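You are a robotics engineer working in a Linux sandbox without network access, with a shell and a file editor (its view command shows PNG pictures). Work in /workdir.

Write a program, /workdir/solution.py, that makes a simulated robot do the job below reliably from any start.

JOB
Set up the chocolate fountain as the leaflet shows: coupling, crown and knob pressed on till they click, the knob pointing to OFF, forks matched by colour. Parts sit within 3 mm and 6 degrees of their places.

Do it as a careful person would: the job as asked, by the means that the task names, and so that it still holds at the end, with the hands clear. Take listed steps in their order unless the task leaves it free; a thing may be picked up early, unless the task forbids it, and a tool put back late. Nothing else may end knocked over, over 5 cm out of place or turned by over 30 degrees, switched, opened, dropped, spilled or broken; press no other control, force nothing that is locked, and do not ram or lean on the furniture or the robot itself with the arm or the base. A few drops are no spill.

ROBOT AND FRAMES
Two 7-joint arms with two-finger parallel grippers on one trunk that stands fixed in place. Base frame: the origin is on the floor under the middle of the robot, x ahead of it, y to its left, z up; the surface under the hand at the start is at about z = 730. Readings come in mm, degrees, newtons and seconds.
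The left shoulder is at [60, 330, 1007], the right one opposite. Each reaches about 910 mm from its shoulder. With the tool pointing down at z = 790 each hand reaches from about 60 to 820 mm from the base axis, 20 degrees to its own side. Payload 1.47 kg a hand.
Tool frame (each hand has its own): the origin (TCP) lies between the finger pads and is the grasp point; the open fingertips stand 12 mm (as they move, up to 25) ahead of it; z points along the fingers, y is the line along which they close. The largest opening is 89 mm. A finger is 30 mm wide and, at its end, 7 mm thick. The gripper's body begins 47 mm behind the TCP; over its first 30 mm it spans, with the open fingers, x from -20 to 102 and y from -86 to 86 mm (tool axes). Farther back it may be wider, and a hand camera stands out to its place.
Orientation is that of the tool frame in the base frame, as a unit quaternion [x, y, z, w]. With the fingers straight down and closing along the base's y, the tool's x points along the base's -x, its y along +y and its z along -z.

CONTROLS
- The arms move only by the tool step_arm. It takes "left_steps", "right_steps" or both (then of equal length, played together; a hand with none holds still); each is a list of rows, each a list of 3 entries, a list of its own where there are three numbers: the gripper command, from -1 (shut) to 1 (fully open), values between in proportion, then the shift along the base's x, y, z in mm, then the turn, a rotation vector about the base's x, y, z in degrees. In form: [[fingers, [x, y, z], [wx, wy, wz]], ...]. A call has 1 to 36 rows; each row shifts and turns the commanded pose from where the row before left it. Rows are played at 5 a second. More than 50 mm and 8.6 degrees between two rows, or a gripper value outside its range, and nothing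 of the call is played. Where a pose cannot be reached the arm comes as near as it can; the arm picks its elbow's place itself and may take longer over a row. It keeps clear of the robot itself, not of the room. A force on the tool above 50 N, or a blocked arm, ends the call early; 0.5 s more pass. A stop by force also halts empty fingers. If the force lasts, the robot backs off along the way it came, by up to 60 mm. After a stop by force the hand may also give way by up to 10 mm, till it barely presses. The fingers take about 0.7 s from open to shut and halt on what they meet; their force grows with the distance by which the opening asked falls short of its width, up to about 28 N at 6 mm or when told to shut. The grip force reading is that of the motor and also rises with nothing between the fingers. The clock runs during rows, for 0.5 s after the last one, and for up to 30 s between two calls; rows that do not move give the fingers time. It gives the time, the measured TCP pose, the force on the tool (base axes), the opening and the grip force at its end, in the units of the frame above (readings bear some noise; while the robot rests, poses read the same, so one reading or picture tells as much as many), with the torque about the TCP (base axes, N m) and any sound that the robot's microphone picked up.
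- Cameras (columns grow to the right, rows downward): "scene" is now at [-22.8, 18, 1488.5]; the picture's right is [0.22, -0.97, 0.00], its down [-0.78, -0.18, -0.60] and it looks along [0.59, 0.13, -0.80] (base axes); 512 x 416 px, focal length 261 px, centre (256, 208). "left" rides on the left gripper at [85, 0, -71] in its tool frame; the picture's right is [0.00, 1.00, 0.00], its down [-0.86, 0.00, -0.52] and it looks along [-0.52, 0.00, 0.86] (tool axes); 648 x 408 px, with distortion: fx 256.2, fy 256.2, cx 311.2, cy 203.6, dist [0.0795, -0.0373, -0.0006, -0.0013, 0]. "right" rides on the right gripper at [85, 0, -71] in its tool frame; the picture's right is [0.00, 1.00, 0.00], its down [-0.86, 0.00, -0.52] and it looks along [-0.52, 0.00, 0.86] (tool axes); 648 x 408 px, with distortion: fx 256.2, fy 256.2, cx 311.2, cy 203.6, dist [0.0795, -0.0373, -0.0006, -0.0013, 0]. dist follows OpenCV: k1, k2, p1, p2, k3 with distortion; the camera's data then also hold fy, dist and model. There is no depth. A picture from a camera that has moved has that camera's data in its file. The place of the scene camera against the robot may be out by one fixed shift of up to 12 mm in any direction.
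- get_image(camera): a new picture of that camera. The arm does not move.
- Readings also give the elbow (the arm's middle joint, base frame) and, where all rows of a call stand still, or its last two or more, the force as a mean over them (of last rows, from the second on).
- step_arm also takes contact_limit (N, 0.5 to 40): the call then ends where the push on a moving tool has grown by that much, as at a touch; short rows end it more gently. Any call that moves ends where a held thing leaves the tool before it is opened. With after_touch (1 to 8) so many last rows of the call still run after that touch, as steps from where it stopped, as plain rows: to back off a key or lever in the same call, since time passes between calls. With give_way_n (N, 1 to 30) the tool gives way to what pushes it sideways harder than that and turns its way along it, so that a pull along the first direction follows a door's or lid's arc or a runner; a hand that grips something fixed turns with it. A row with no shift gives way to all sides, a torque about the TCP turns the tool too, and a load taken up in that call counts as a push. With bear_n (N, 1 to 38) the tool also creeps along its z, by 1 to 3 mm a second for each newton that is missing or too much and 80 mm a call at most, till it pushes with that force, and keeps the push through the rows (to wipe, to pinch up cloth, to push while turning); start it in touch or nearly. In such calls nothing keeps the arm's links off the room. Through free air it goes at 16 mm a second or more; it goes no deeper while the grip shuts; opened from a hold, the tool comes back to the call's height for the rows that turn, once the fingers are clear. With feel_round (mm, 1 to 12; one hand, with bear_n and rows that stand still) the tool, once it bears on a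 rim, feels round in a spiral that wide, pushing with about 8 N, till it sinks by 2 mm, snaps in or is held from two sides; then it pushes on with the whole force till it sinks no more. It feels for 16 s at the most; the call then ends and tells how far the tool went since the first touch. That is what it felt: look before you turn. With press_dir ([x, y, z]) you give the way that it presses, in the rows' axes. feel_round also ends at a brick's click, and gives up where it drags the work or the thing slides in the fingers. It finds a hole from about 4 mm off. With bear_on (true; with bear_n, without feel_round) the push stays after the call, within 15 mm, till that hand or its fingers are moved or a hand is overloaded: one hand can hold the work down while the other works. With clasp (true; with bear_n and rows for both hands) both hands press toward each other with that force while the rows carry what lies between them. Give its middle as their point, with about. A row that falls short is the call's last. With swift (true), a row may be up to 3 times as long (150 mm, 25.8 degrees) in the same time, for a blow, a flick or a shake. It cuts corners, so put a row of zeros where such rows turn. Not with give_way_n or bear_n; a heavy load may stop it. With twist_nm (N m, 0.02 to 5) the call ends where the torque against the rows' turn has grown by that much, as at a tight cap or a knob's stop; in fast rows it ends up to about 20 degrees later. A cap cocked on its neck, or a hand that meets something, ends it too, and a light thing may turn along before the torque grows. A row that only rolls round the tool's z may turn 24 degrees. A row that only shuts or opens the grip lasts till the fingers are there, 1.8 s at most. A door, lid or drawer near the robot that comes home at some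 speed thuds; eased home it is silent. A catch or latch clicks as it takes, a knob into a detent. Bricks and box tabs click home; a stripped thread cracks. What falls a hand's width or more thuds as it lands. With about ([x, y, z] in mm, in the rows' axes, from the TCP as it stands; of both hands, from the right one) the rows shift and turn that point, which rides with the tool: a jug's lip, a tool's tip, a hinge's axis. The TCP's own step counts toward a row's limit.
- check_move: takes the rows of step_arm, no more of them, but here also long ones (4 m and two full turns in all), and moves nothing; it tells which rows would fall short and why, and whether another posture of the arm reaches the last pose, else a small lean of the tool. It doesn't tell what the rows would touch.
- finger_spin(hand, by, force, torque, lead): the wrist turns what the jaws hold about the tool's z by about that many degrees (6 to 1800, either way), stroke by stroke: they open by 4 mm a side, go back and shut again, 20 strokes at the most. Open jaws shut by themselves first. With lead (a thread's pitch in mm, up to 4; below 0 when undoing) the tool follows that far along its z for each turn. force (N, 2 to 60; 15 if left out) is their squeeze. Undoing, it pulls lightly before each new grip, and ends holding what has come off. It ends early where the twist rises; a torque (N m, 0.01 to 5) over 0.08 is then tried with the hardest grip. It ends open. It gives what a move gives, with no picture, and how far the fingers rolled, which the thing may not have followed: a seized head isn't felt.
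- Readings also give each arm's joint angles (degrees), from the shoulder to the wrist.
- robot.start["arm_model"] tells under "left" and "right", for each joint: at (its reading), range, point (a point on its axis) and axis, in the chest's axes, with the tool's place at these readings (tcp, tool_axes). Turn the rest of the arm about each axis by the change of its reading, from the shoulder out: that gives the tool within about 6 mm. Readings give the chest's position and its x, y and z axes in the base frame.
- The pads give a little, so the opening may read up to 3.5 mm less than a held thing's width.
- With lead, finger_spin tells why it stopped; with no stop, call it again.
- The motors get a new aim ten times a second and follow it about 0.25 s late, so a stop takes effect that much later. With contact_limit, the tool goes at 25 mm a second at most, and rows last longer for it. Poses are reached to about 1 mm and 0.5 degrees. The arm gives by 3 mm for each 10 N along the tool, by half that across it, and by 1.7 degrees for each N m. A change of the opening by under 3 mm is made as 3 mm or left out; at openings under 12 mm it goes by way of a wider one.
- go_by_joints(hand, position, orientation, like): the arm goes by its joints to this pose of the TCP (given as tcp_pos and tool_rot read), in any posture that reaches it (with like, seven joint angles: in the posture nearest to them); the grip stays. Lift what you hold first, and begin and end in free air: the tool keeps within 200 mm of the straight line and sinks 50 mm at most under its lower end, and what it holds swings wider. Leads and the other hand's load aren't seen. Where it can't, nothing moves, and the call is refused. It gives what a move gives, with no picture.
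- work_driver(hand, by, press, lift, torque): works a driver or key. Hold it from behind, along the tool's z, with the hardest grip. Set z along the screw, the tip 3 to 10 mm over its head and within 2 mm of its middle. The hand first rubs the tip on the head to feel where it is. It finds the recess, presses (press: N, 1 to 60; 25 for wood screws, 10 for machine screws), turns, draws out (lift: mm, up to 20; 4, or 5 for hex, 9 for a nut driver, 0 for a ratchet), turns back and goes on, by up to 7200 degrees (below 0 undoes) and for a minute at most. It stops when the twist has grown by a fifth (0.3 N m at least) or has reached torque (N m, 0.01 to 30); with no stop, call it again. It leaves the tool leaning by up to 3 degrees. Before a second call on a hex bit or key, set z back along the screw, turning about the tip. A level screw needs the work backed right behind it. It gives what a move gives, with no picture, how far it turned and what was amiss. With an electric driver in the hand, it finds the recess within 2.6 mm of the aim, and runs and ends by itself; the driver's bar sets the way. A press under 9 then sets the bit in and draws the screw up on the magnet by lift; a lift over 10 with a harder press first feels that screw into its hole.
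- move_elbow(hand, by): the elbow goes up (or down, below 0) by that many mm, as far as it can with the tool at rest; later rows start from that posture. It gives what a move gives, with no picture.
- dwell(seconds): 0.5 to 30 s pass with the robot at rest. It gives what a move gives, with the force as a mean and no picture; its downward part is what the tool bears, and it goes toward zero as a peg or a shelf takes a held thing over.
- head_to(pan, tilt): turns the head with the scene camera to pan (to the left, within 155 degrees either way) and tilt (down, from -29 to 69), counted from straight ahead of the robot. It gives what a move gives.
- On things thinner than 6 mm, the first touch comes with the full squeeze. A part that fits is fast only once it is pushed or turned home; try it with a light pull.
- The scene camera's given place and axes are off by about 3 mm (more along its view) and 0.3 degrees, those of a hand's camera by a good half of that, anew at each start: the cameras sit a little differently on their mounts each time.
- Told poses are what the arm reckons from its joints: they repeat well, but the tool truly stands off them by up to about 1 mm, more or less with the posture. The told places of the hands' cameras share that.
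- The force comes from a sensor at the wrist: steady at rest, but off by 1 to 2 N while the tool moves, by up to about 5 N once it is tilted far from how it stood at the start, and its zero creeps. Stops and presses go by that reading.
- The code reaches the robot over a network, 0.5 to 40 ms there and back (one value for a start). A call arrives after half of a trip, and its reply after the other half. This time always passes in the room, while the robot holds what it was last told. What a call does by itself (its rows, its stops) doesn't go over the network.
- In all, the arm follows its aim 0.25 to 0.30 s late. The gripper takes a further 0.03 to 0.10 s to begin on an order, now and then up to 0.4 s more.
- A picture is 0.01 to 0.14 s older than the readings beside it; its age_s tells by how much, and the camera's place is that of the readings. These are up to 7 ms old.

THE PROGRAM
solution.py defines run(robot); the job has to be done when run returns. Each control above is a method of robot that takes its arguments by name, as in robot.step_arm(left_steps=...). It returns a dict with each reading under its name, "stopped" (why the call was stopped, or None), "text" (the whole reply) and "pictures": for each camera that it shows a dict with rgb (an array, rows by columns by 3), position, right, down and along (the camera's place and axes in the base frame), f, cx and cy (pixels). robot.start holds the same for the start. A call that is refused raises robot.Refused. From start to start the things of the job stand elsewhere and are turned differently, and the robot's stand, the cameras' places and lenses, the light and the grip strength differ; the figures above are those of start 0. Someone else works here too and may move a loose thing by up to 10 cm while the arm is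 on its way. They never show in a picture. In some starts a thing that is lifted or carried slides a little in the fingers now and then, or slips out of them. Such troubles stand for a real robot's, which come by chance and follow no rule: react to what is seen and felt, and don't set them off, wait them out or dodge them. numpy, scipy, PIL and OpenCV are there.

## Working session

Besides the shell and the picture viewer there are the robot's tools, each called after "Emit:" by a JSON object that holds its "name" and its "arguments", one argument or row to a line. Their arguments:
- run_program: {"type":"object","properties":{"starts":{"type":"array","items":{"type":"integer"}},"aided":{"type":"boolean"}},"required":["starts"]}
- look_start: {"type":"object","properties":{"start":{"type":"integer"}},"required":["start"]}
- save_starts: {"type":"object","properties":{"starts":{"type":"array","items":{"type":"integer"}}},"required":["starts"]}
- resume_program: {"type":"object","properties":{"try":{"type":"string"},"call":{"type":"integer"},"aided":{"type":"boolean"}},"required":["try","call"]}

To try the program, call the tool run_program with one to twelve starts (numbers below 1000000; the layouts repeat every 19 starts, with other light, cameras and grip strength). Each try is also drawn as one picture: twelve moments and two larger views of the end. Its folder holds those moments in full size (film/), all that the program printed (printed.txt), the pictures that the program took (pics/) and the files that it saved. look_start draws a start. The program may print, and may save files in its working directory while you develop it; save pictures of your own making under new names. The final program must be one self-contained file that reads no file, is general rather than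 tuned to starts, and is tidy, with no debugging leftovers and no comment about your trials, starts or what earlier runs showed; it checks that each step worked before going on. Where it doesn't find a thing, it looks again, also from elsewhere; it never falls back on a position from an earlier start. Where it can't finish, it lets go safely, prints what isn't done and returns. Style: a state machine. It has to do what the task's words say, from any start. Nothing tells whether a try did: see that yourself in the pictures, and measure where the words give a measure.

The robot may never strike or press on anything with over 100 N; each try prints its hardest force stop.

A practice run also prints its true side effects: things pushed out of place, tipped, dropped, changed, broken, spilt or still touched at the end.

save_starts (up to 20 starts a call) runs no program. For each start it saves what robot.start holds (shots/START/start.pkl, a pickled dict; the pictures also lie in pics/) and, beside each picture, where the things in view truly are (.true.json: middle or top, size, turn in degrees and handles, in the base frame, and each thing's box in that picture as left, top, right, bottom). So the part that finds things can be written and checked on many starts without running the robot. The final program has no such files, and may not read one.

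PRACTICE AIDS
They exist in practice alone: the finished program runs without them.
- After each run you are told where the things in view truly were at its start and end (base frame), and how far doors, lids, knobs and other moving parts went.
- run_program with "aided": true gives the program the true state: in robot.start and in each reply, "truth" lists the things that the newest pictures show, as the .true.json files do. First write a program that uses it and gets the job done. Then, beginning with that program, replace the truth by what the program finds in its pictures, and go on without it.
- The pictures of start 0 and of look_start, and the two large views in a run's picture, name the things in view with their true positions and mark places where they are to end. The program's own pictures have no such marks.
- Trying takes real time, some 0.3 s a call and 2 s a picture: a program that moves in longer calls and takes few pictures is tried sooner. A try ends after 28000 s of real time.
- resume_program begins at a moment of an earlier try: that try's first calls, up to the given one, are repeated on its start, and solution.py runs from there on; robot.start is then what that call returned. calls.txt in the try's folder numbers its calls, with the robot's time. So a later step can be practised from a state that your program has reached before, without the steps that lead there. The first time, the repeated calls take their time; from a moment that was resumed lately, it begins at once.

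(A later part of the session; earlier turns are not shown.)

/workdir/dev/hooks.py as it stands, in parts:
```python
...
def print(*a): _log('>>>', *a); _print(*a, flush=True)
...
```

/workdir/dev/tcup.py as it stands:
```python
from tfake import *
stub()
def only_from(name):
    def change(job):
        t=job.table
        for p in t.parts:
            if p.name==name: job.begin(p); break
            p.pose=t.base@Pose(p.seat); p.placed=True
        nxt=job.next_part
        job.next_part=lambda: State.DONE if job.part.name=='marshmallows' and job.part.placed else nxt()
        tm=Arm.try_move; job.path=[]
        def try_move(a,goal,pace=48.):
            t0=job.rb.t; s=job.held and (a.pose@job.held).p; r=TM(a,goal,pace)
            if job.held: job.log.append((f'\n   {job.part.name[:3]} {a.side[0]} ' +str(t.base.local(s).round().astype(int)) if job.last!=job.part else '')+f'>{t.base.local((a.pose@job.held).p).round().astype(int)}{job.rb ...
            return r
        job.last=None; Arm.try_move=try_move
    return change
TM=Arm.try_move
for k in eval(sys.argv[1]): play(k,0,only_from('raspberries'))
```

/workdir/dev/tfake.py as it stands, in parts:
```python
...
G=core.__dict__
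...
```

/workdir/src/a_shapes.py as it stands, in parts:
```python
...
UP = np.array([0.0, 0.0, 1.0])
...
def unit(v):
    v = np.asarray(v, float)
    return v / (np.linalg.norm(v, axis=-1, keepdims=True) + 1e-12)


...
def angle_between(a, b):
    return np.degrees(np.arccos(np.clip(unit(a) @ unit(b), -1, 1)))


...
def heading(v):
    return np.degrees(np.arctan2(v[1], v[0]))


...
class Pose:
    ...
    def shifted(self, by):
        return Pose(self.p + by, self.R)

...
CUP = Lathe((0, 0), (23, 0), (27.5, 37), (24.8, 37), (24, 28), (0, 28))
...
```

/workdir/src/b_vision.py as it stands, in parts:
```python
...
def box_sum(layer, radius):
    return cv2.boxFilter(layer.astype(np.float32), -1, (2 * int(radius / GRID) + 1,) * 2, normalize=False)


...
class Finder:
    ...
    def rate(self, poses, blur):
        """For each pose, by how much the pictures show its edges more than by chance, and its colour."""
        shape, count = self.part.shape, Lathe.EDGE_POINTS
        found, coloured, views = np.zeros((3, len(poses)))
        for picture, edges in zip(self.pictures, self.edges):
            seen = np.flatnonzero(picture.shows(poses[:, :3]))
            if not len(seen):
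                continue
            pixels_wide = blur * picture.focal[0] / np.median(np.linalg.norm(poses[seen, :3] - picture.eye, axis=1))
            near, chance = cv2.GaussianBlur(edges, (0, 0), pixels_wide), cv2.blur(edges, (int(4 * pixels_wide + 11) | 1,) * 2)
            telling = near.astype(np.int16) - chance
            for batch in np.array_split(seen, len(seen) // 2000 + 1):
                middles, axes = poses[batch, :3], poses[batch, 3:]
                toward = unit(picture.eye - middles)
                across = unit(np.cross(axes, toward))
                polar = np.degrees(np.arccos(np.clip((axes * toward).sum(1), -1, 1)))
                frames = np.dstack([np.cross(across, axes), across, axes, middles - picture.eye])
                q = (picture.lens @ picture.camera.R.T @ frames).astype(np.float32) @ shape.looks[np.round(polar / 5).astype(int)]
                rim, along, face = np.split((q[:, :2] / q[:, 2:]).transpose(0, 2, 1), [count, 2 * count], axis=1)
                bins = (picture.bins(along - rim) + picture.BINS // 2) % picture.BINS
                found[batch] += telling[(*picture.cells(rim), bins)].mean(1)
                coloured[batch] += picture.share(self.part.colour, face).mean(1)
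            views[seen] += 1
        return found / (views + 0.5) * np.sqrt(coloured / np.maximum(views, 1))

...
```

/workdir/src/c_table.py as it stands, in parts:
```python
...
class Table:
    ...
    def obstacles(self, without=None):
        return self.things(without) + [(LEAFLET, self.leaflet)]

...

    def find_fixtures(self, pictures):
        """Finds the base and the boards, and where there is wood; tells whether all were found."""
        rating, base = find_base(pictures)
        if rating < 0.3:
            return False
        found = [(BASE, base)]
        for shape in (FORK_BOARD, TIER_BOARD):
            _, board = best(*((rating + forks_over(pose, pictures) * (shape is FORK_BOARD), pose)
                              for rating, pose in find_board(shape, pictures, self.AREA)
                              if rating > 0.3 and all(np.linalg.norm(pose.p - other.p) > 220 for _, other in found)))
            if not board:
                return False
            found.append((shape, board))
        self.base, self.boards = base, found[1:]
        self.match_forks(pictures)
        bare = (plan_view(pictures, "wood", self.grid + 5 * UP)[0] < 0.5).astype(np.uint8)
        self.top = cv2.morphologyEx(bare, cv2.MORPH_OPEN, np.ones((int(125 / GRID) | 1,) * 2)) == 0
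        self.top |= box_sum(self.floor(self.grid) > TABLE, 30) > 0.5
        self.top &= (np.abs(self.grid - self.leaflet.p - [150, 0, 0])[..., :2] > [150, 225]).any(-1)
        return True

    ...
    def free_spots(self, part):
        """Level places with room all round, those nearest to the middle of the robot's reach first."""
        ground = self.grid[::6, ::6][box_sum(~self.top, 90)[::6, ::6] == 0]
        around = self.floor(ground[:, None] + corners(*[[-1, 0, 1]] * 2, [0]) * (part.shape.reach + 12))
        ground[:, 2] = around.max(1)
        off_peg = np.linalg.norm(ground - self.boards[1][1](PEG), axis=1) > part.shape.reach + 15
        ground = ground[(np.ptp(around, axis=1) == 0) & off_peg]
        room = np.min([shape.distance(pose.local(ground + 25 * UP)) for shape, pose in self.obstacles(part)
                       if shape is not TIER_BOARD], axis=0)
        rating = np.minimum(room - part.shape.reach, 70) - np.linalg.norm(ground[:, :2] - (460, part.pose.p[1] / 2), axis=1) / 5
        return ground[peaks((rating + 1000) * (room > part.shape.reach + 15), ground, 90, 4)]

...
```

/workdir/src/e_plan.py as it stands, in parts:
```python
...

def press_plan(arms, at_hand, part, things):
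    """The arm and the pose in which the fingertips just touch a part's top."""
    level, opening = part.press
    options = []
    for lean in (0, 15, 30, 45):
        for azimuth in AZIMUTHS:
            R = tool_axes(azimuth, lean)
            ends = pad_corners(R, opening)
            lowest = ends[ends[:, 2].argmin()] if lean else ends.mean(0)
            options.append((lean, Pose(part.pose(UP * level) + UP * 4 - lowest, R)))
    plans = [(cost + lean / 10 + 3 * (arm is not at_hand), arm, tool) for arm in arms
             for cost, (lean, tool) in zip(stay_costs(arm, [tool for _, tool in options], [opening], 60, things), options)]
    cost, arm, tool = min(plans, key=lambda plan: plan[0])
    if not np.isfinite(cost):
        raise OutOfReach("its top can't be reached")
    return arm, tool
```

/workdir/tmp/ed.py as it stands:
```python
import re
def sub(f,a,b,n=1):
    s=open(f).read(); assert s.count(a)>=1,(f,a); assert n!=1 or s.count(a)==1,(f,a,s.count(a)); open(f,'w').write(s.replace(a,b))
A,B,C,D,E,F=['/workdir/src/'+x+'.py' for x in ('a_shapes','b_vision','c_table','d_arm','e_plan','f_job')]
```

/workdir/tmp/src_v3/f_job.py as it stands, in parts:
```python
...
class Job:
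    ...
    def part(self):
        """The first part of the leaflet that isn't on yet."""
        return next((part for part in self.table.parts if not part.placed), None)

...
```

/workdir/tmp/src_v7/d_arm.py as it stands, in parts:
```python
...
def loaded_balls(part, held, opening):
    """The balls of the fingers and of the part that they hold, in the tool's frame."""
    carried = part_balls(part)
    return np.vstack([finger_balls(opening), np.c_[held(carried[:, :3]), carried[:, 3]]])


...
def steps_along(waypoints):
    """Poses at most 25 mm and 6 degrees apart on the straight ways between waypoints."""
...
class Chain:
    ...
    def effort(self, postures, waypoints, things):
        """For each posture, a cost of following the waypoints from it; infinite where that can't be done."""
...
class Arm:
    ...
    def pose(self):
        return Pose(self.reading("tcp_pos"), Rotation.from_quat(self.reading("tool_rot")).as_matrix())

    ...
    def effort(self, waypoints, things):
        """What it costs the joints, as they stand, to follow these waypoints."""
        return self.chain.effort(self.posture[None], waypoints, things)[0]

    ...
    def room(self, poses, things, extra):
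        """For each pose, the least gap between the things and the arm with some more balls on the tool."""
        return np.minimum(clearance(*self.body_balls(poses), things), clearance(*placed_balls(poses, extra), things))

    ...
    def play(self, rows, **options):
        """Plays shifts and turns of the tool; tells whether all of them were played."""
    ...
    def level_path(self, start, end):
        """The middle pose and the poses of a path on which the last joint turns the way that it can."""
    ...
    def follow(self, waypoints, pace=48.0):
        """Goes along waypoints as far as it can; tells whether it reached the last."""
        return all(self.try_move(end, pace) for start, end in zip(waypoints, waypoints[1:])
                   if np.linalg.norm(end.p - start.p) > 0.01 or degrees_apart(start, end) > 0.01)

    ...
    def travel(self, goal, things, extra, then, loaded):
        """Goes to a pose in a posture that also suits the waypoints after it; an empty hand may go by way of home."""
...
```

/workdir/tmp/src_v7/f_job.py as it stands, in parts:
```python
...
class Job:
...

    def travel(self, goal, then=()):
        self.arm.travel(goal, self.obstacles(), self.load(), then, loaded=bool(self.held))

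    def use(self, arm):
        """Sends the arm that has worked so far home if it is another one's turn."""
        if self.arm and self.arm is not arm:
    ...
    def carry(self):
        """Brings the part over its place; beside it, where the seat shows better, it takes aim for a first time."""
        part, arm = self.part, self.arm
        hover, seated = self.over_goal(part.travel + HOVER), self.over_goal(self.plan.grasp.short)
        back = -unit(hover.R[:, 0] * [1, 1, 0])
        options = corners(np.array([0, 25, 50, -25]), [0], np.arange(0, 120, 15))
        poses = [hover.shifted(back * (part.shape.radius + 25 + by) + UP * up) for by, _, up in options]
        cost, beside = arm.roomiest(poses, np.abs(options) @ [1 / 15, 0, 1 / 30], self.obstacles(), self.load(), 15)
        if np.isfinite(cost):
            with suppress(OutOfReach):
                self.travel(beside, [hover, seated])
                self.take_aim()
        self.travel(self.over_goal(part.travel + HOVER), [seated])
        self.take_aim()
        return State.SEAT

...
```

```bash
cd /workdir/tmp && rm -rf src_v8 && cp -r ../src src_v8 && python3 - <<'EOF'
from ed import *
sub(B,"(q[:, :2] / q[:, 2:]).transpose","(q[:, :2] / np.maximum(q[:, 2:], 1)).transpose")
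sub(C,'''    def find_fixtures(self, pictures):''','''    def inland(self, margin):
        """For each place of the grid, whether the table goes on this far all round it."""
        return box_sum(~self.top, margin) == 0

    def find_fixtures(self, pictures):''')
sub(C,"self.grid[::6, ::6][box_sum(~self.top, 90)[::6, ::6] == 0]","self.grid[::6, ::6][self.inland(90)[::6, ::6]]")
sub(E,'''def press_plan(''','''def low_route(arm, part, held, goal, then, table):
    """Waypoints that take a held part round the things rather than over them; none if the table has no such way."""
    start, things, load = arm.pose, table.obstacles(part), loaded_balls(part, held, arm.opening)
    inland = table.grid[table.inland(part.shape.radius + 15)][::3, :2]
    gap = np.clip(arm.room([start, goal], things, load).min() - 2, 8, 15)
    aside = unit(np.cross(UP, goal.p - start.p))
    offsets = sorted(product(range(-240, 241, 30), repeat=2), key=lambda pair: np.hypot(*pair))
    for height in max(start.p[2], goal.p[2]) + np.array([0, 12, 24]):
        first, last = (pose.shifted(UP * (height - pose.p[2])) for pose in (start, goal))
        path = arm.level_path(first, last)[1]
        for early, late in offsets:
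            vias = [path[k].shifted(aside * by) for k, by in ((4, early), (12, (early + late) / 2), (19, late))]
            if arm.room(vias, things, load).min() < gap:
                continue
            way = [start, first, *vias, last, goal]
            overhang = max(np.linalg.norm(inland - via(held.p)[:2], axis=1).min() for via in vias)
            if overhang < 10 and arm.room(steps_along(way), things, load).min() >= gap and arm.effort([*way, *then], things) < 6:
                return way
    return []


def press_plan(''')
sub(F,'''    def travel(self, goal, then=()):
''','''    def travel(self, goal, then=()):
        """Goes to a pose; a cup, which breaks if it falls far, is kept low where that can be done."""
        if self.held and self.part.shape is CUP and np.linalg.norm((goal.p - self.arm.pose.p)[:2]) > 100:
            self.arm.follow(low_route(self.arm, self.part, self.held, goal, then, self.table), 32)
''')
sub(F,"np.arange(0, 120, 15))","[0] if part.shape is CUP else np.arange(0, 120, 15))")
EOF
cd ../dev && OMP_NUM_THREADS=1 timeout 550 python3 tcup.py "range(19)" | sed 's/<Not.*//'
```

```text
0 0 115s sw6 short0 gap18@raspberries real4 
   ras l [-192  431    7]>[-192  431   35]2s >[-192  431   47]1s >[-179  373   47]1s >[-155  274   46]2s >[-129  174   45]2s >[-114  117   45]1s >[-62 113  45]1s >[-62 113  40]1s 
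   mar r [-217  176    6]>[-217  176   34]2s >[-217  176   47]1s >[-191  114   46]2s >[-160    0   45]2s >[-128 -115   45]2s >[ -75 -164   45]2s >[ -62 -113   45]1s >[ -62 -113   40]1s 
1 0 97s sw3 short0 gap19@raspberries real6 
   ras l [-59 410  10]>[-59 410  38]2s >[-59 410  45]1s >[-69 359  45]1s >[-86 268  45]2s >[-103  178   45]2s >[-112  127   45]1s >[-62 113  45]1s >[-62 113  40]1s 
   mar l [173 433   6]>[173 433  34]2s >[173 433 229]2s >[-114 -121  227]6s >[-114 -121   45]2s >[ -62 -113   45]1s >[ -62 -113   40]1s 
2 0 102s sw7 short0 gap23@raspberries real3 
   ras l [-59 466   0]>[-59 466  28]2s >[-59 466  45]1s >[-69 402  45]1s >[-87 289  45]2s >[-104  177   45]2s >[-114  113   45]1s >[-62 113  45]1s >[-62 113  40]1s 
   mar r [-191  205    8]>[-191  205   36]2s >[-191  205   48]1s >[-175  141   47]2s >[-160   24   46]2s >[-145  -93   45]2s >[-100 -149   45]2s >[ -62 -113   45]1s >[ -62 -113   40]1s 
3 0 109s sw6 short0 gap26@raspberries real3 
   ras l [-172  422   10]>[-172  422   38]2s >[-172  422   45]1s >[-161  368   45]1s >[-142  274   45]2s >[-123  180   45]2s >[-112  127   45]1s >[-62 113  45]1s >[-62 113  40]1s 
   mar r [-250  254    0]>[-250  254   28]2s >[-250  254   45]1s >[-192  190   45]2s >[-169   48   45]2s >[-145  -95   45]2s >[ -88 -159   45]2s >[ -62 -113   45]1s >[ -62 -113   40]1s 
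4 0 86s sw3 short0 gap24@raspberries real10 
   ras l [ 67 474   0]>[ 67 474  28]2s >[ 67 474  45]1s >[ 44 418  45]2s >[  3 320  45]2s >[-38 222  45]2s >[-62 166  45]2s >[-62 113  45]1s >[-62 113  40]1s 
   mar l [-123  389    9]>[-123  389   37]2s >[-123  389  187]2s >[ -62 -113  185]6s >[ -62 -113   45]2s >[ -62 -113   40]1s 
5 0 101s sw6 short0 gap23@marshmallows real7 
   ras l [-198  426    6]>[-198  426   34]2s >[-198  426   46]1s >[-153  384   46]1s >[-138  288   45]2s >[-124  192   45]2s >[-107  140   45]1s >[-62 113  45]1s >[-62 113  40]1s 
   mar l [-91 427  10]>[-91 427  38]2s >[-91 427 218]2s >[ -62 -113  218]6s >[ -62 -113   45]2s >[ -62 -113   40]1s 
6 0 111s sw6 short0 gap30@raspberries real3 
   ras l [ 51 464   0]>[ 51 464  28]2s >[ 51 464  45]1s >[ -5 416  45]2s >[-44 302  45]2s >[-83 188  45]2s >[-112  127   45]2s >[-62 113  45]1s >[-62 113  40]1s 
   mar r [-218  268    6]>[-218  268   34]2s >[-218  268   47]1s >[-194  190   46]2s >[-166   49   45]2s >[-138  -92   45]2s >[ -85 -160   45]2s >[ -62 -113   45]1s >[ -62 -113   40]1s 
7 0 107s sw6 short0 gap20@raspberries real4 
   ras l [-153  336   10]>[-153  336   38]2s >[-153  336   45]1s >[-141  304   45]1s >[-121  247   45]1s >[-100  191   45]1s >[-88 159  45]1s >[-62 113  45]1s >[-62 113  40]1s 
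   mar l [  5 442   6]>[  5 442  34]2s >[  5 442  46]1s >[-134  366   46]2s >[-158  185   45]2s >[-181    5   45]2s >[-114 -115   45]2s >[ -62 -113   45]1s >[ -62 -113   40]1s 
8 0 106s sw5 short0 gap14@raspberries real6 
   ras l [117 402   0]>[117 402  28]2s >[117 402 163]2s >[-112  127  163]4s >[-112  127   45]2s >[-62 113  45]1s >[-62 113  40]1s 
   mar r [-239  148    6]>[-239  148   34]2s >[-239  148   46]1s >[-209   91   46]1s >[-155   -9   45]2s >[-102 -108   45]2s >[ -72 -165   45]1s >[ -62 -113   45]1s >[ -62 -113   40]1s 
9 0 131s sw3 short0 gap22@marshmallows real9 yel:l0PARK 
   yel l [ 26 395  10]>[ 26 395  72]2s >[ 26 395 162]2s >[-18 122 162]3s >[-18 122  97]1s >[ 12 130  97]1s >[ 12 130  92]1s 
   ras l [ 90 398   0]>[ 90 398  28]2s >[ 90 398  69]1s >[  6 387  69]2s >[-32 287  69]2s >[-71 186  69]2s >[-107  140   69]1s >[-107  140   45]1s >[-62 113  45]1s >[-62 113  40]1s 
   mar l [-262  256    6]>[-262  256   34]2s >[-262  256   47]1s >[-235  190   46]2s >[-188   74   46]2s >[-141  -44   45]2s >[-114 -111   45]2s >[ -62 -113   45]1s >[ -62 -113   40]1s 
10 0 128s sw8 short0 gap26@raspberries real5 
   ras l [-158  417   10]>[-158  417   38]2s >[-158  417   45]1s >[-119  372   45]1s >[-103  283   45]2s >[-87 195  45]2s >[-107  140   45]1s >[-62 113  45]1s >[-62 113  40]1s 
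   mar r [-177  331    6]>[-177  331   34]2s >[-177  331   59]1s >[-161  242   58]2s >[-148   83   58]2s >[-135  -75   57]2s >[ -89 -158   57]2s >[ -89 -158   45]1s >[ -62 -113   45]1s >[ -62 -113   40]1s 
11 0 107s sw6 short0 gap23@marshmallows real4 
   ras l [107 464   0]>[107 464  28]1s >[107 464  45]1s >[ 43 422  45]2s >[-12 310  45]2s >[-68 199  45]2s >[-107  140   45]2s >[-62 113  45]1s >[-62 113  40]1s 
   mar l [-65 458   0]>[-65 458  28]2s >[-65 458  69]1s >[-74 354  69]2s >[-104  174   69]2s >[-135   -7   69]2s >[-114 -113   69]2s >[-114 -113   45]1s >[ -62 -113   45]1s >[ -62 -113   40]1s 
12 0 79s sw3 short0 gap22@raspberries real3 
   ras l [-15 471   0]>[-15 471  28]2s >[-15 471  45]1s >[-33 406  45]2s >[-64 292  45]2s >[-96 178  45]2s >[-114  113   45]2s >[-62 113  45]1s >[-62 113  40]1s 
   mar l [-166  212   10]>[-166  212   38]2s >[-166  212   45]1s >[-156  151   45]1s >[-154   40   45]2s >[-152  -70   45]2s >[-112 -127   45]2s >[ -62 -113   45]1s >[ -62 -113   40]1s 
13 0 103s sw6 short1 gap23@marshmallows real4 
   ras l [ 31 417  10]>[ 31 417  38]2s >[ 31 417  45]1s >[  4 362  45]1s >[-42 265  45]2s >[-88 169  45]2s >[-114  113   45]1s >[-62 113  45]1s >[-62 113  40]1s 
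   mar l [-197  352    0]>[-197  352   28]2s >[-197  352   69]1s >[-123  278   69]2s >[-126  125   69]2s >[-129  -29   69]2s >[-114 -113   69]2s >[-114 -113   45]1s >[ -62 -113   45]1s >[ -62 -113   40]1s 
14 0 77s sw3 short0 gap19@marshmallows real2 
   ras l [-43 428  10]>[-43 428  38]2s >[-43 428  45]1s >[-56 371  45]1s >[-79 270  45]2s >[-101  170   45]2s >[-114  113   45]1s >[-62 113  45]1s >[-62 113  40]1s 
   mar l [-199  250   10]>[-199  250   38]2s >[-199  250   45]1s >[-183  181   45]2s >[-170   58   45]2s >[-157  -65   45]2s >[-112 -127   45]2s >[ -62 -113   45]1s >[ -62 -113   40]1s 
15 0 113s sw6 short0 gap28@raspberries real4 
   ras l [-32 456   0]>[-32 456  28]2s >[-32 456  45]1s >[-40 403  45]1s >[-54 310  45]2s >[-67 217  45]2s >[-75 164  45]1s >[-62 113  45]1s >[-62 113  40]1s 
   mar r [-185  237    7]>[-185  237   35]2s >[-185  237   47]1s >[-166  164   46]2s >[-162   28   46]2s >[-158 -107   45]2s >[ -81 -162   45]2s >[ -62 -113   45]1s >[ -62 -113   40]1s 
16 0 103s sw5 short1 gap19@raspberries real4 
   ras l [-194  449    0]>[-194  449   28]2s >[-194  449   45]1s >[-179  390   45]1s >[-153  288   45]2s >[-127  185   45]2s >[-112  127   45]1s >[-62 113  45]1s >[-62 113  40]1s 
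   mar r [-249  255   10]>[-249  255   38]1s >[-249  255   48]1s >[-220  179   47]2s >[-169   47   46]2s >[-119  -83   45]2s >[ -90 -157   45]2s >[ -62 -113   45]1s >[ -62 -113   40]1s 
17 0 105s sw6 short1 gap19@raspberries real4 
   ras l [-109  288   10]>[-109  288   38]2s >[-109  288   45]1s >[-110  258   45]1s >[-111  207   45]1s >[-112  156   45]1s >[-112  127   45]1s >[-62 113  45]1s >[-62 113  40]1s 
   mar l [ 48 414  10]>[ 48 414  38]2s >[ 48 414  57]1s >[-125  362   57]2s >[-134  181   57]2s >[-142    0   57]2s >[-114 -113   57]2s >[-114 -113   45]1s >[ -62 -113   45]1s >[ -62 -113   40]1s 
18 0 93s sw4 short0 gap17@raspberries real11 
   ras l [-153  374   10]>[-153  374   38]2s >[-153  374   45]1s >[-81 361  45]2s >[-66 288  45]2s >[-51 216  45]2s >[-62 166  45]1s >[-62 113  45]1s >[-62 113  40]1s 
   mar l [-147  296   10]>[-147  296   38]2s >[-147  296  173]2s >[ -62 -113  173]5s >[ -62 -113   45]2s >[ -62 -113   40]1s 
```

```bash
cd /workdir/dev && cat > t1.py <<'EOF'
import sys
ks=sys.argv[1]; sys.argv[1]='[]'
exec(open('tcup.py').read())
lr=G['low_route']
def dbg(arm,part,held,goal,then,table):
    way=lr(arm,part,held,goal,then,table)
    if not way:
        start,things,load=arm.pose,table.obstacles(part),loaded_balls(part,held,arm.opening)
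        inland=table.grid[table.inland(part.shape.radius+15)][::3,:2]
        print(part.name,arm.side,'base',table.base.p,heading(table.base.R[:,0]),'az',heading(start.R[:,0]),heading(goal.R[:,0]),'lean',180-angle_between(goal.axis,UP),arm.room([start,goal],things,load),'edge',inland[:,0].min())
        aside=unit(np.cross(UP,goal.p-start.p)); rows=[]
        for up in (0,12,24):
          height=max(start.p[2],goal.p[2])+up
          first,last=(pose.shifted(UP*(height-pose.p[2])) for pose in (start,goal)); path=arm.level_path(first,last)[1]
          for e,l in product(range(-240,1,30),repeat=2):
            vias=[path[k].shifted(aside*by) for k,by in ((4,e),(12,(e+l)/2),(19,l))]; w=[start,first,*vias,last,goal]
            rows.append((up,e,l,arm.room(steps_along(w),things,load).min(),max(np.linalg.norm(inland-via(held.p)[:2],axis=1).min() for via in vias),w))
        rows.sort(key=lambda r:-r[3]+(r[4]>10)*50)
        for r in rows[:4]: print('   ',r[:5],arm.effort(r[5],things))
    return way
G['low_route']=dbg
for k in eval(ks): play(k,0,only_from('raspberries'))
EOF
OMP_NUM_THREADS=1 timeout 550 python3 t1.py "[1,4,5,8,18]" | sed 's/<Not.*//' | grep -v "^   \(ras\|mar\)" | sed 's/np.float64//g' | cut -c1-220
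```

```text
marshmallows left base [528.38 113.35 730.  ] 5.999999999993999 az 47.70421757180576 13.99999998551153 lean 20.000000137034817 [ 7. 23.] edge 402.0
    (24, -210, -60, (5.9906982421875), (5.573129040603139)) 1.0555624970009057
    (12, -210, -60, (5.4), (5.573129040603139)) 1.1346603690054662
    (24, -180, -60, (4.240698719024659), (5.296133496922626)) 0.6602420744477137
    (12, -180, -60, (3.65), (5.296133496922626)) 0.7158991937341407
1 0 97s sw3 short0 gap19@raspberries real8 
marshmallows left base [484.47 159.18 730.  ] 2.9999999999969997 az 29.998521130070632 -80.00000004297554 lean 9.999999910341359 [24.32 22.46] edge 354.0
    (24, 0, -60, (6.68914794921875), (6.048748594440938)) 1.3878551489861322
    (0, 0, -60, (6.490331694104796), (6.048748594440938)) 1.4965480210212618
    (12, 0, -60, (6.0), (6.048748594440938)) 1.448653802526073
    (24, 0, -30, (-5.35), (6.048748594440938)) 1.2758381784944361
4 0 86s sw3 short0 gap24@raspberries real12 
marshmallows left base [667.5   53.61 730.  ] -0.9999999999989999 az 8.000000059861108 -0.9999999401327411 lean 30.000000839878055 [26. 23.] edge 502.0
    (0, -60, -60, (22.999999999999993), (6.058707145091807)) inf
    (0, -30, -60, (22.999999999999993), (4.976102713846665)) inf
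    (12, -60, -60, (22.999999999999993), (6.058707145091807)) inf
    (12, -30, -60, (22.999999999999993), (4.976102713846665)) inf
marshmallows left base [667.5   53.61 730.  ] -0.9999999999989999 az 8.000000059861108 -0.9999999401327411 lean 30.000000839878055 [26.   13.33] edge 502.0
    (0, -90, -90, (10.95253682831416), (5.635898128554032)) inf
    (0, -60, -90, (10.95253682831416), (5.635898128554032)) inf
    (0, -30, -90, (10.95253682831416), (5.635898128554032)) inf
    (0, 0, -90, (10.476454432041038), (5.93629647264608)) inf
5 0 101s sw6 short0 gap23@marshmallows real10 
raspberries left base [552.38 116.65 730.  ] -5.999999999993999 az -39.00000000013204 -21.000000000150013 lean 10.00000015596163 [17.28 23.  ] edge 354.0
    (24, 0, -210, (2.15), (4.999827235580374)) 0.729122620903738
    (24, 0, -180, (2.15), (4.999827235580374)) 0.5074932705068267
    (12, -90, -210, (1.75), (3.1865600676718366)) 0.8031812710427232
    (12, -90, -180, (1.75), (2.6674408655762174)) 0.5659443399412122
8 0 106s sw5 short0 gap14@raspberries real7 
marshmallows left base [452.5 169.  730. ] 0.0 az -61.99999990494511 15.000000094977946 lean 29.999999849318016 [26. 23.] edge 302.0
    (24, 0, -30, (23.0), (6.205546048951224)) inf
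    (12, 0, -30, (22.523725185106453), (6.205546048951224)) inf
    (12, 0, 0, (15.009996883474443), (6.205546048951224)) inf
    (24, 0, 0, (15.009996883474443), (6.205546048951224)) inf
marshmallows left base [452.5 169.  730. ] 0.0 az -61.99999990494511 15.000000094977946 lean 29.999999849318016 [26.   15.98] edge 302.0
    (24, 0, -60, (13.328078889064964), (4.4164896999787455)) inf
    (12, 0, -60, (12.589706086330589), (4.4164896999787455)) inf
    (0, 0, -60, (5.689148426055908), (4.4164896999787455)) inf
    (0, 0, -30, (3.5), (5.955833457540607)) inf
18 0 93s sw4 short0 gap17@raspberries real13 
```

```bash
cd /workdir/dev && cat > t1.py <<'EOF'
import sys,traceback
ks=sys.argv[1]; sys.argv[1]='[]'
exec(open('tcup.py').read())
T0=TM
def TM(a,goal,pace):
    s=a.pose; r=T0(a,goal,pace)
    if not r: print('SHORT',a.side,s.p,goal.p,a.pose.p,a.posture,[f.name for f in traceback.extract_stack()][4:])
    return r
for k in eval(ks): play(k,0,only_from('raspberries'))
EOF
OMP_NUM_THREADS=1 timeout 550 python3 t1.py "[13,17]" | sed 's/<Not.*//' | grep -v "^   \(ras\|mar\)" | cut -c1-320; sed -n 1,200p fake.py | grep -n "short"
```

```text
SHORT left [ 524.53  -38.02 1055.36] [ 483.71  478.39 1055.36] [ 485.86  471.91 1054.84] [ 152.03   25.98 -175.    138.13   21.4    40.84  -36.77] ['view_of', 'view', 'travel', 'travel', 'go_home', 'follow', '<genexpr>', 'try_move', 'TM']
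13 0 103s sw6 short1 gap23@marshmallows real4 
17 0 105s sw6 short1 gap19@raspberries real4 
7:        s.start=start or dict(pickle.load(open(f'/workdir/shots/{k}/start.pkl','rb'))); s.t=0; s.swings=0; s.short=0
32:        s.q[h],ok=s.sim(h,rows,s.watch); s.t+=len(rows)/5+.5; s.short+=not ok
38:        return dict(text='every row is in reach' if s.sim(h,rows)[1] else 'would fall short')
```

```bash
cd /workdir && grep -n -B3 -A6 "crash, thud" runs/0*/log.txt | cut -c1-240 | head -30; grep -l crash runs/*/calls.txt runs/*/log.txt 2>/dev/null; ls runs/017_start200
```

```text
runs/015_start11/log.txt-204-   [715.5 581.8 748.3] t3.0 err[ 0.5 -0.2 -2.7] tt0 open 55.1 held [-12.9  -0.   23.9] [ 28.8   0.4 -49.5]
runs/015_start11/log.txt-205-CARRY raspberries [#366 p91 630s real 1486s]
runs/015_start11/log.txt-206-   INJECTED DROP of raspberries at [379.4 458.3 989.4]
runs/015_start11/log.txt:207:   #369 636s step l  p[ 361.   451.8 1045.9] F[-0.9 -0.8 -1.3] o62.9 j[-151, 76, 141, 153, -45, 67, 13] ['heard: crash, thud']
runs/015_start11/log.txt-208->>> raspberries: injected drop
runs/015_start11/log.txt-209-SEARCH raspberries [#371 p91 639s real 1500s]
runs/015_start11/log.txt-210-   search raspberries 0.06 [521.2 567.6 778.2] t33.6 err[ 9053.2 -7421.4 60775.2] tt82 1s
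runs/015_start11/log.txt-211-   None
runs/015_start11/log.txt-212-SURVEY raspberries [#379 p95 647s real 1515s]
runs/015_start11/log.txt-213-   search raspberries 0.11 [665.3 827.4 756.2] t86.4 err[ 9197.3 -7161.6 60753.2] tt82 6s
--
runs/017_start200/log.txt-242-   [376.6 393.5 753.3] t15.0 err[ 1.6  0.5 -3.7] tt16 open 54.9 held [-11.8  -0.   22.8] [ 28.8   0.3 -49.5]
runs/017_start200/log.txt-243-CARRY marshmallows [#403 p102 704s real 1467s]
runs/017_start200/log.txt-244-   INJECTED DROP of marshmallows at [415.2 160.1 852.5]
runs/017_start200/log.txt:245:   #406 710s step r  p[413.5 130.2 895.6] F[1.  0.7 0.2] o62.6 j[-15, 31, 67, 124, -70, 21, 34] ['heard: crash, thud']
runs/017_start200/log.txt-246->>> marshmallows: injected drop
runs/017_start200/log.txt-247-SEARCH marshmallows [#408 p102 713s real 1478s]
runs/017_start200/log.txt-248-   search marshmallows 0.46 [591.5  43.5 910.1] t90.5 err[ 9196.5 -8897.5 60889.1] tt15 3s
runs/017_start200/log.txt-249-   [591.5  43.5 910.1] t90.5 err[ 9196.5 -8897.5 60889.1] tt15
runs/017_start200/log.txt-250-FIND marshmallows [#421 p106 736s real 1512s]
runs/017_start200/log.txt-251-   search marshmallows 0.21 [579.8  28.4 927.8] t145.0 err[ 9184.8 -8912.6 60906.8] tt15 1s
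runs/015_start11/log.txt
runs/017_start200/log.txt
runs/021_start209/log.txt
calls.txt
film
film.png
first.pkl
log.txt
moves.txt
p001_knob_survey.pkl
p002_knob_survey.pkl
p003_knob_survey.pkl
p004_knob_survey.pkl
p005_knob_survey.pkl
p006_knob_survey.pkl
p007_knob_survey.pkl
p008_knob_survey.pkl
p009_knob_survey.pkl
p010_knob_survey.pkl
p011_knob_survey.pkl
p012_knob_survey.pkl
p013_knob_find.pkl
p014_knob_find.pkl
p015_knob_pick.pkl
p016_knob_carry.pkl
p017_knob_carry.pkl
p018_knob_check.pkl
p019_knob_dial.pkl
p020_knob_check.pkl
p021_coupli_find.pkl
p022_coupli_find.pkl
p023_coupli_find.pkl
p024_coupli_find.pkl
p025_coupli_pick.pkl
p026_coupli_carry.pkl
p027_coupli_carry.pkl
p028_coupli_check.pkl
p029_basin_find.pkl
p030_basin_find.pkl
p031_basin_pick.pkl
p032_basin_search.pkl
p033_basin_search.pkl
p034_basin_search.pkl
p035_basin_search.pkl
p036_basin_find.pkl
p037_basin_find.pkl
p038_basin_pick.pkl
p039_basin_carry.pkl
p040_basin_carry.pkl
p041_basin_check.pkl
p042_auger_find.pkl
p043_auger_find.pkl
p044_auger_pick.pkl
p045_auger_carry.pkl
p046_auger_carry.pkl
p047_auger_check.pkl
p048_tower_find.pkl
p049_tower_find.pkl
p050_tower_pick.pkl
p051_tower_carry.pkl
p052_tower_carry.pkl
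p053_tower_check.pkl
p054_larget_find.pkl
p055_larget_find.pkl
p056_larget_pick.pkl
p057_larget_carry.pkl
p058_larget_carry.pkl
p059_larget_check.pkl
p060_middle_find.pkl
p061_middle_find.pkl
p062_middle_pick.pkl
p063_middle_carry.pkl
p064_middle_carry.pkl
p065_middle_check.pkl
p066_smallt_find.pkl
p067_smallt_find.pkl
p068_smallt_pick.pkl
p069_smallt_search.pkl
p070_smallt_search.pkl
p071_smallt_search.pkl
p072_smallt_search.pkl
p073_smallt_find.pkl
p074_smallt_find.pkl
p075_smallt_pick.pkl
p076_smallt_carry.pkl
p077_smallt_carry.pkl
p078_smallt_check.pkl
p079_crown_find.pkl
p080_crown_find.pkl
p081_crown_pick.pkl
p082_crown_carry.pkl
p083_crown_carry.pkl
p084_crown_check.pkl
p085_raspbe_find.pkl
p086_raspbe_find.pkl
p087_raspbe_pick.pkl
p088_raspbe_search.pkl
p089_raspbe_search.pkl
p090_raspbe_search.pkl
p091_raspbe_search.pkl
p092_raspbe_find.pkl
p093_raspbe_find.pkl
p094_raspbe_pick.pkl
p095_raspbe_carry.pkl
p096_raspbe_carry.pkl
p097_raspbe_check.pkl
p098_marshm_find.pkl
p099_marshm_find.pkl
p100_marshm_find.pkl
p101_marshm_find.pkl
p102_marshm_pick.pkl
p103_marshm_search.pkl
p104_marshm_search.pkl
p105_marshm_search.pkl
p106_marshm_search.pkl
p107_marshm_find.pkl
p108_marshm_find.pkl
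p109_marshm_find.pkl
p110_marshm_find.pkl
p111_marshm_find.pkl
p112_marshm_find.pkl
p113_marshm_find.pkl
p114_marshm_find.pkl
p115_marshm_find.pkl
p116_marshm_find.pkl
p117_marshm_find.pkl
p118_marshm_find.pkl
p119_marshm_find.pkl
p120_marshm_find.pkl
p121_marshm_find.pkl
p122_marshm_find.pkl
p123_marshm_find.pkl
p124_marshm_find.pkl
p125_marshm_find.pkl
p126_marshm_find.pkl
p127_marshm_find.pkl
p128_marshm_find.pkl
p129_marshm_find.pkl
p130_marshm_find.pkl
p131_marshm_pick.pkl
p132_marshm_find.pkl
p133_marshm_find.pkl
p134_marshm_find.pkl
p135_marshm_find.pkl
p136_marshm_pick.pkl
p137_marshm_find.pkl
p138_marshm_find.pkl
p139_marshm_find.pkl
p140_marshm_find.pkl
p141_marshm_search.pkl
p142_marshm_search.pkl
p143_marshm_search.pkl
p144_marshm_search.pkl
p145_marshm_find.pkl
p146_marshm_find.pkl
p147_marshm_find.pkl
p148_marshm_find.pkl
p149_marshm_find.pkl
p150_marshm_find.pkl
p151_marshm_find.pkl
p152_marshm_find.pkl
p153_marshm_find.pkl
p154_marshm_find.pkl
p155_marshm_find.pkl
p156_marshm_find.pkl
p157_marshm_find.pkl
p158_marshm_find.pkl
p159_marshm_find.pkl
p160_marshm_find.pkl
p161_marshm_find.pkl
p162_marshm_find.pkl
p163_marshm_find.pkl
p164_marshm_find.pkl
p165_marshm_pick.pkl
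p166_marshm_find.pkl
p167_marshm_find.pkl
p168_marshm_find.pkl
p169_marshm_find.pkl
p170_marshm_pick.pkl
p171_marshm_find.pkl
p172_marshm_find.pkl
p173_marshm_find.pkl
p174_marshm_find.pkl
p175_marshm_search.pkl
p176_marshm_search.pkl
p177_marshm_search.pkl
p178_marshm_search.pkl
p179_marshm_find.pkl
p180_marshm_find.pkl
p181_marshm_find.pkl
p182_marshm_find.pkl
p183_marshm_find.pkl
p184_marshm_find.pkl
p185_marshm_find.pkl
p186_marshm_find.pkl
p187_marshm_find.pkl
p188_marshm_find.pkl
p189_marshm_find.pkl
p190_marshm_find.pkl
p191_marshm_find.pkl
p192_marshm_find.pkl
p193_marshm_find.pkl
p194_marshm_find.pkl
p195_marshm_find.pkl
p196_marshm_find.pkl
p197_marshm_find.pkl
p198_marshm_find.pkl
p199_marshm_find.pkl
p200_marshm_find.pkl
p201_marshm_find.pkl
p202_marshm_find.pkl
p203_marshm_search.pkl
p204_marshm_search.pkl
p205_marshm_search.pkl
p206_marshm_search.pkl
p207_marshm_find.pkl
p208_marshm_find.pkl
p209_marshm_find.pkl
p210_marshm_find.pkl
p211_marshm_find.pkl
p212_marshm_find.pkl
p213_marshm_find.pkl
p214_marshm_find.pkl
p215_marshm_find.pkl
p216_marshm_find.pkl
p217_marshm_find.pkl
p218_marshm_find.pkl
p219_marshm_find.pkl
p220_marshm_find.pkl
p221_marshm_find.pkl
p222_marshm_find.pkl
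p223_marshm_search.pkl
p224_marshm_search.pkl
p225_marshm_search.pkl
p226_marshm_search.pkl
p227_marshm_find.pkl
p228_marshm_find.pkl
p229_marshm_find.pkl
p230_marshm_find.pkl
p231_marshm_find.pkl
p232_marshm_find.pkl
p233_marshm_find.pkl
p234_marshm_find.pkl
p235_marshm_find.pkl
p236_marshm_find.pkl
p237_marshm_find.pkl
p238_marshm_find.pkl
p239_marshm_find.pkl
p240_marshm_find.pkl
p241_marshm_find.pkl
p242_marshm_find.pkl
p243_marshm_search.pkl
p244_marshm_search.pkl
p245_marshm_search.pkl
p246_marshm_search.pkl
p247_marshm_find.pkl
p248_marshm_find.pkl
p249_marshm_find.pkl
p250_marshm_find.pkl
p251_marshm_find.pkl
p252_marshm_find.pkl
p253_marshm_find.pkl
p254_marshm_find.pkl
p255_marshm_find.pkl
p256_marshm_find.pkl
p257_marshm_find.pkl
p258_marshm_find.pkl
p259_marshm_find.pkl
p260_marshm_find.pkl
p261_marshm_find.pkl
p262_marshm_find.pkl
p263_marshm_find.pkl
p264_marshm_find.pkl
p265_marshm_find.pkl
p266_marshm_find.pkl
p267_marshm_find.pkl
p268_marshm_find.pkl
p269_marshm_find.pkl
p270_marshm_find.pkl
p271_marshm_find.pkl
p272_marshm_find.pkl
p273_marshm_find.pkl
p274_marshm_find.pkl
p275_marshm_find.pkl
p276_marshm_find.pkl
p277_marshm_find.pkl
p278_marshm_find.pkl
p279_marshm_find.pkl
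p280_marshm_find.pkl
p281_marshm_find.pkl
p282_marshm_find.pkl
p283_marshm_find.pkl
p284_marshm_find.pkl
p285_marshm_find.pkl
p286_marshm_find.pkl
p287_marshm_search.pkl
p288_marshm_search.pkl
p289_marshm_search.pkl
p290_marshm_search.pkl
p291_marshm_find.pkl
p292_marshm_find.pkl
p293_marshm_find.pkl
p294_marshm_find.pkl
p295_marshm_find.pkl
p296_marshm_find.pkl
p297_marshm_find.pkl
p298_marshm_find.pkl
p299_marshm_find.pkl
p300_marshm_find.pkl
p301_marshm_find.pkl
p302_marshm_find.pkl
p303_marshm_search.pkl
p304_marshm_search.pkl
p305_marshm_search.pkl
p306_marshm_search.pkl
p307_marshm_find.pkl
p308_marshm_find.pkl
p309_marshm_find.pkl
p310_marshm_find.pkl
p311_marshm_find.pkl
p312_marshm_find.pkl
p313_marshm_find.pkl
p314_marshm_find.pkl
p315_marshm_find.pkl
p316_marshm_find.pkl
p317_marshm_find.pkl
p318_marshm_find.pkl
p319_marshm_find.pkl
p320_marshm_find.pkl
p321_marshm_find.pkl
p322_marshm_find.pkl
p323_marshm_find.pkl
p324_marshm_find.pkl
p325_marshm_find.pkl
p326_marshm_find.pkl
p327_marshm_find.pkl
p328_marshm_find.pkl
p329_marshm_find.pkl
p330_marshm_find.pkl
p331_marshm_find.pkl
p332_marshm_find.pkl
p333_marshm_find.pkl
p334_marshm_find.pkl
p335_marshm_find.pkl
p336_marshm_find.pkl
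p337_marshm_find.pkl
p338_marshm_find.pkl
p339_marshm_find.pkl
p340_marshm_find.pkl
p341_marshm_find.pkl
p342_marshm_find.pkl
p343_marshm_find.pkl
p344_marshm_find.pkl
p345_marshm_find.pkl
p346_marshm_find.pkl
p347_marshm_find.pkl
p348_marshm_find.pkl
p349_marshm_find.pkl
p350_marshm_find.pkl
p351_marshm_find.pkl
p352_marshm_find.pkl
p353_marshm_find.pkl
p354_marshm_find.pkl
p355_marshm_find.pkl
p356_marshm_find.pkl
p357_marshm_find.pkl
p358_marshm_find.pkl
p359_marshm_find.pkl
p360_marshm_find.pkl
p361_marshm_find.pkl
p362_marshm_find.pkl
p363_marshm_find.pkl
p364_marshm_find.pkl
p365_marshm_find.pkl
p366_marshm_find.pkl
p367_marshm_find.pkl
p368_marshm_find.pkl
p369_marshm_find.pkl
p370_marshm_find.pkl
p371_marshm_find.pkl
p372_marshm_find.pkl
p373_marshm_find.pkl
p374_marshm_find.pkl
p375_marshm_find.pkl
p376_marshm_find.pkl
p377_marshm_find.pkl
p378_marshm_find.pkl
p379_marshm_find.pkl
p380_marshm_find.pkl
p381_marshm_find.pkl
p382_marshm_find.pkl
p383_marshm_find.pkl
p384_marshm_find.pkl
p385_marshm_find.pkl
p386_marshm_find.pkl
p387_marshm_find.pkl
p388_marshm_find.pkl
p389_marshm_find.pkl
p390_marshm_find.pkl
p391_marshm_find.pkl
p392_marshm_find.pkl
p393_marshm_find.pkl
p394_marshm_find.pkl
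p395_marshm_pick.pkl
p396_marshm_find.pkl
p397_marshm_find.pkl
p398_marshm_find.pkl
p399_marshm_find.pkl
p400_marshm_find.pkl
p401_marshm_find.pkl
p402_marshm_find.pkl
p403_marshm_find.pkl
p404_marshm_find.pkl
p405_marshm_find.pkl
p406_marshm_find.pkl
p407_marshm_find.pkl
p408_marshm_find.pkl
p409_marshm_find.pkl
p410_marshm_find.pkl
p411_marshm_find.pkl
p412_marshm_find.pkl
p413_marshm_find.pkl
p414_marshm_find.pkl
p415_marshm_find.pkl
p416_marshm_find.pkl
p417_marshm_find.pkl
p418_marshm_find.pkl
p419_marshm_find.pkl
p420_marshm_pick.pkl
pics
printed.txt
s000_survey.pkl
s030_find.pkl
s036_pick.pkl
s045_carry.pkl
s053_seat.pkl
s059_check.pkl
s062_dial.pkl
s072_check.pkl
s075_find.pkl
s086_pick.pkl
s095_carry.pkl
s1011_find.pkl
s101_seat.pkl
s1021_find.pkl
s1031_find.pkl
s1039_find.pkl
s1047_find.pkl
s1055_find.pkl
s105_press.pkl
s1063_find.pkl
s1077_find.pkl
s1088_find.pkl
s1096_find.pkl
s1104_find.pkl
s1112_find.pkl
s1120_find.pkl
s1130_find.pkl
s1140_find.pkl
s1150_find.pkl
s1158_pick.pkl
s115_check.pkl
s1168_find.pkl
s1179_find.pkl
s117_find.pkl
s1191_find.pkl
s1202_find.pkl
s1210_find.pkl
s1218_find.pkl
s1231_pick.pkl
s123_pick.pkl
s130_carry.pkl
s134_search.pkl
s142_find.pkl
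s146_pick.pkl
s153_carry.pkl
s158_seat.pkl
s162_check.pkl
s164_find.pkl
s170_pick.pkl
s179_carry.pkl
s185_seat.pkl
s189_check.pkl
s191_find.pkl
s195_pick.pkl
s202_carry.pkl
s207_seat.pkl
s213_check.pkl
s215_find.pkl
s222_pick.pkl
s229_carry.pkl
s234_seat.pkl
s239_check.pkl
s241_find.pkl
s245_pick.pkl
s252_carry.pkl
s257_seat.pkl
s262_check.pkl
s265_find.pkl
s269_pick.pkl
s276_carry.pkl
s280_search.pkl
s288_find.pkl
s292_pick.pkl
s301_carry.pkl
s305_seat.pkl
s310_check.pkl
s312_find.pkl
s316_pick.pkl
s325_carry.pkl
s330_seat.pkl
s336_check.pkl
s338_find.pkl
s344_pick.pkl
s355_search.pkl
s363_find.pkl
s367_pick.pkl
s374_carry.pkl
s380_seat.pkl
s384_check.pkl
s386_find.pkl
s396_pick.pkl
s403_carry.pkl
s408_search.pkl
s421_find.pkl
s431_find.pkl
s442_find.pkl
s454_find.pkl
s466_find.pkl
s478_find.pkl
s491_pick.pkl
s499_find.pkl
s508_pick.pkl
s516_find.pkl
s528_search.pkl
s538_find.pkl
s548_find.pkl
s558_find.pkl
s566_find.pkl
s576_find.pkl
s584_pick.pkl
s590_find.pkl
s600_pick.pkl
s604_find.pkl
s615_search.pkl
s625_find.pkl
s637_find.pkl
s651_find.pkl
s663_find.pkl
s675_find.pkl
s685_find.pkl
s696_search.pkl
s704_find.pkl
s712_find.pkl
s720_find.pkl
s730_find.pkl
s741_search.pkl
s751_find.pkl
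s759_find.pkl
s768_find.pkl
s776_find.pkl
s785_search.pkl
s795_find.pkl
s807_find.pkl
s817_find.pkl
s829_find.pkl
s839_find.pkl
s849_find.pkl
s857_find.pkl
s865_find.pkl
s873_find.pkl
s883_find.pkl
s894_search.pkl
s902_find.pkl
s912_find.pkl
s921_find.pkl
s937_search.pkl
s951_find.pkl
s961_find.pkl
s969_find.pkl
s977_find.pkl
s985_find.pkl
s997_find.pkl
solution.py
```

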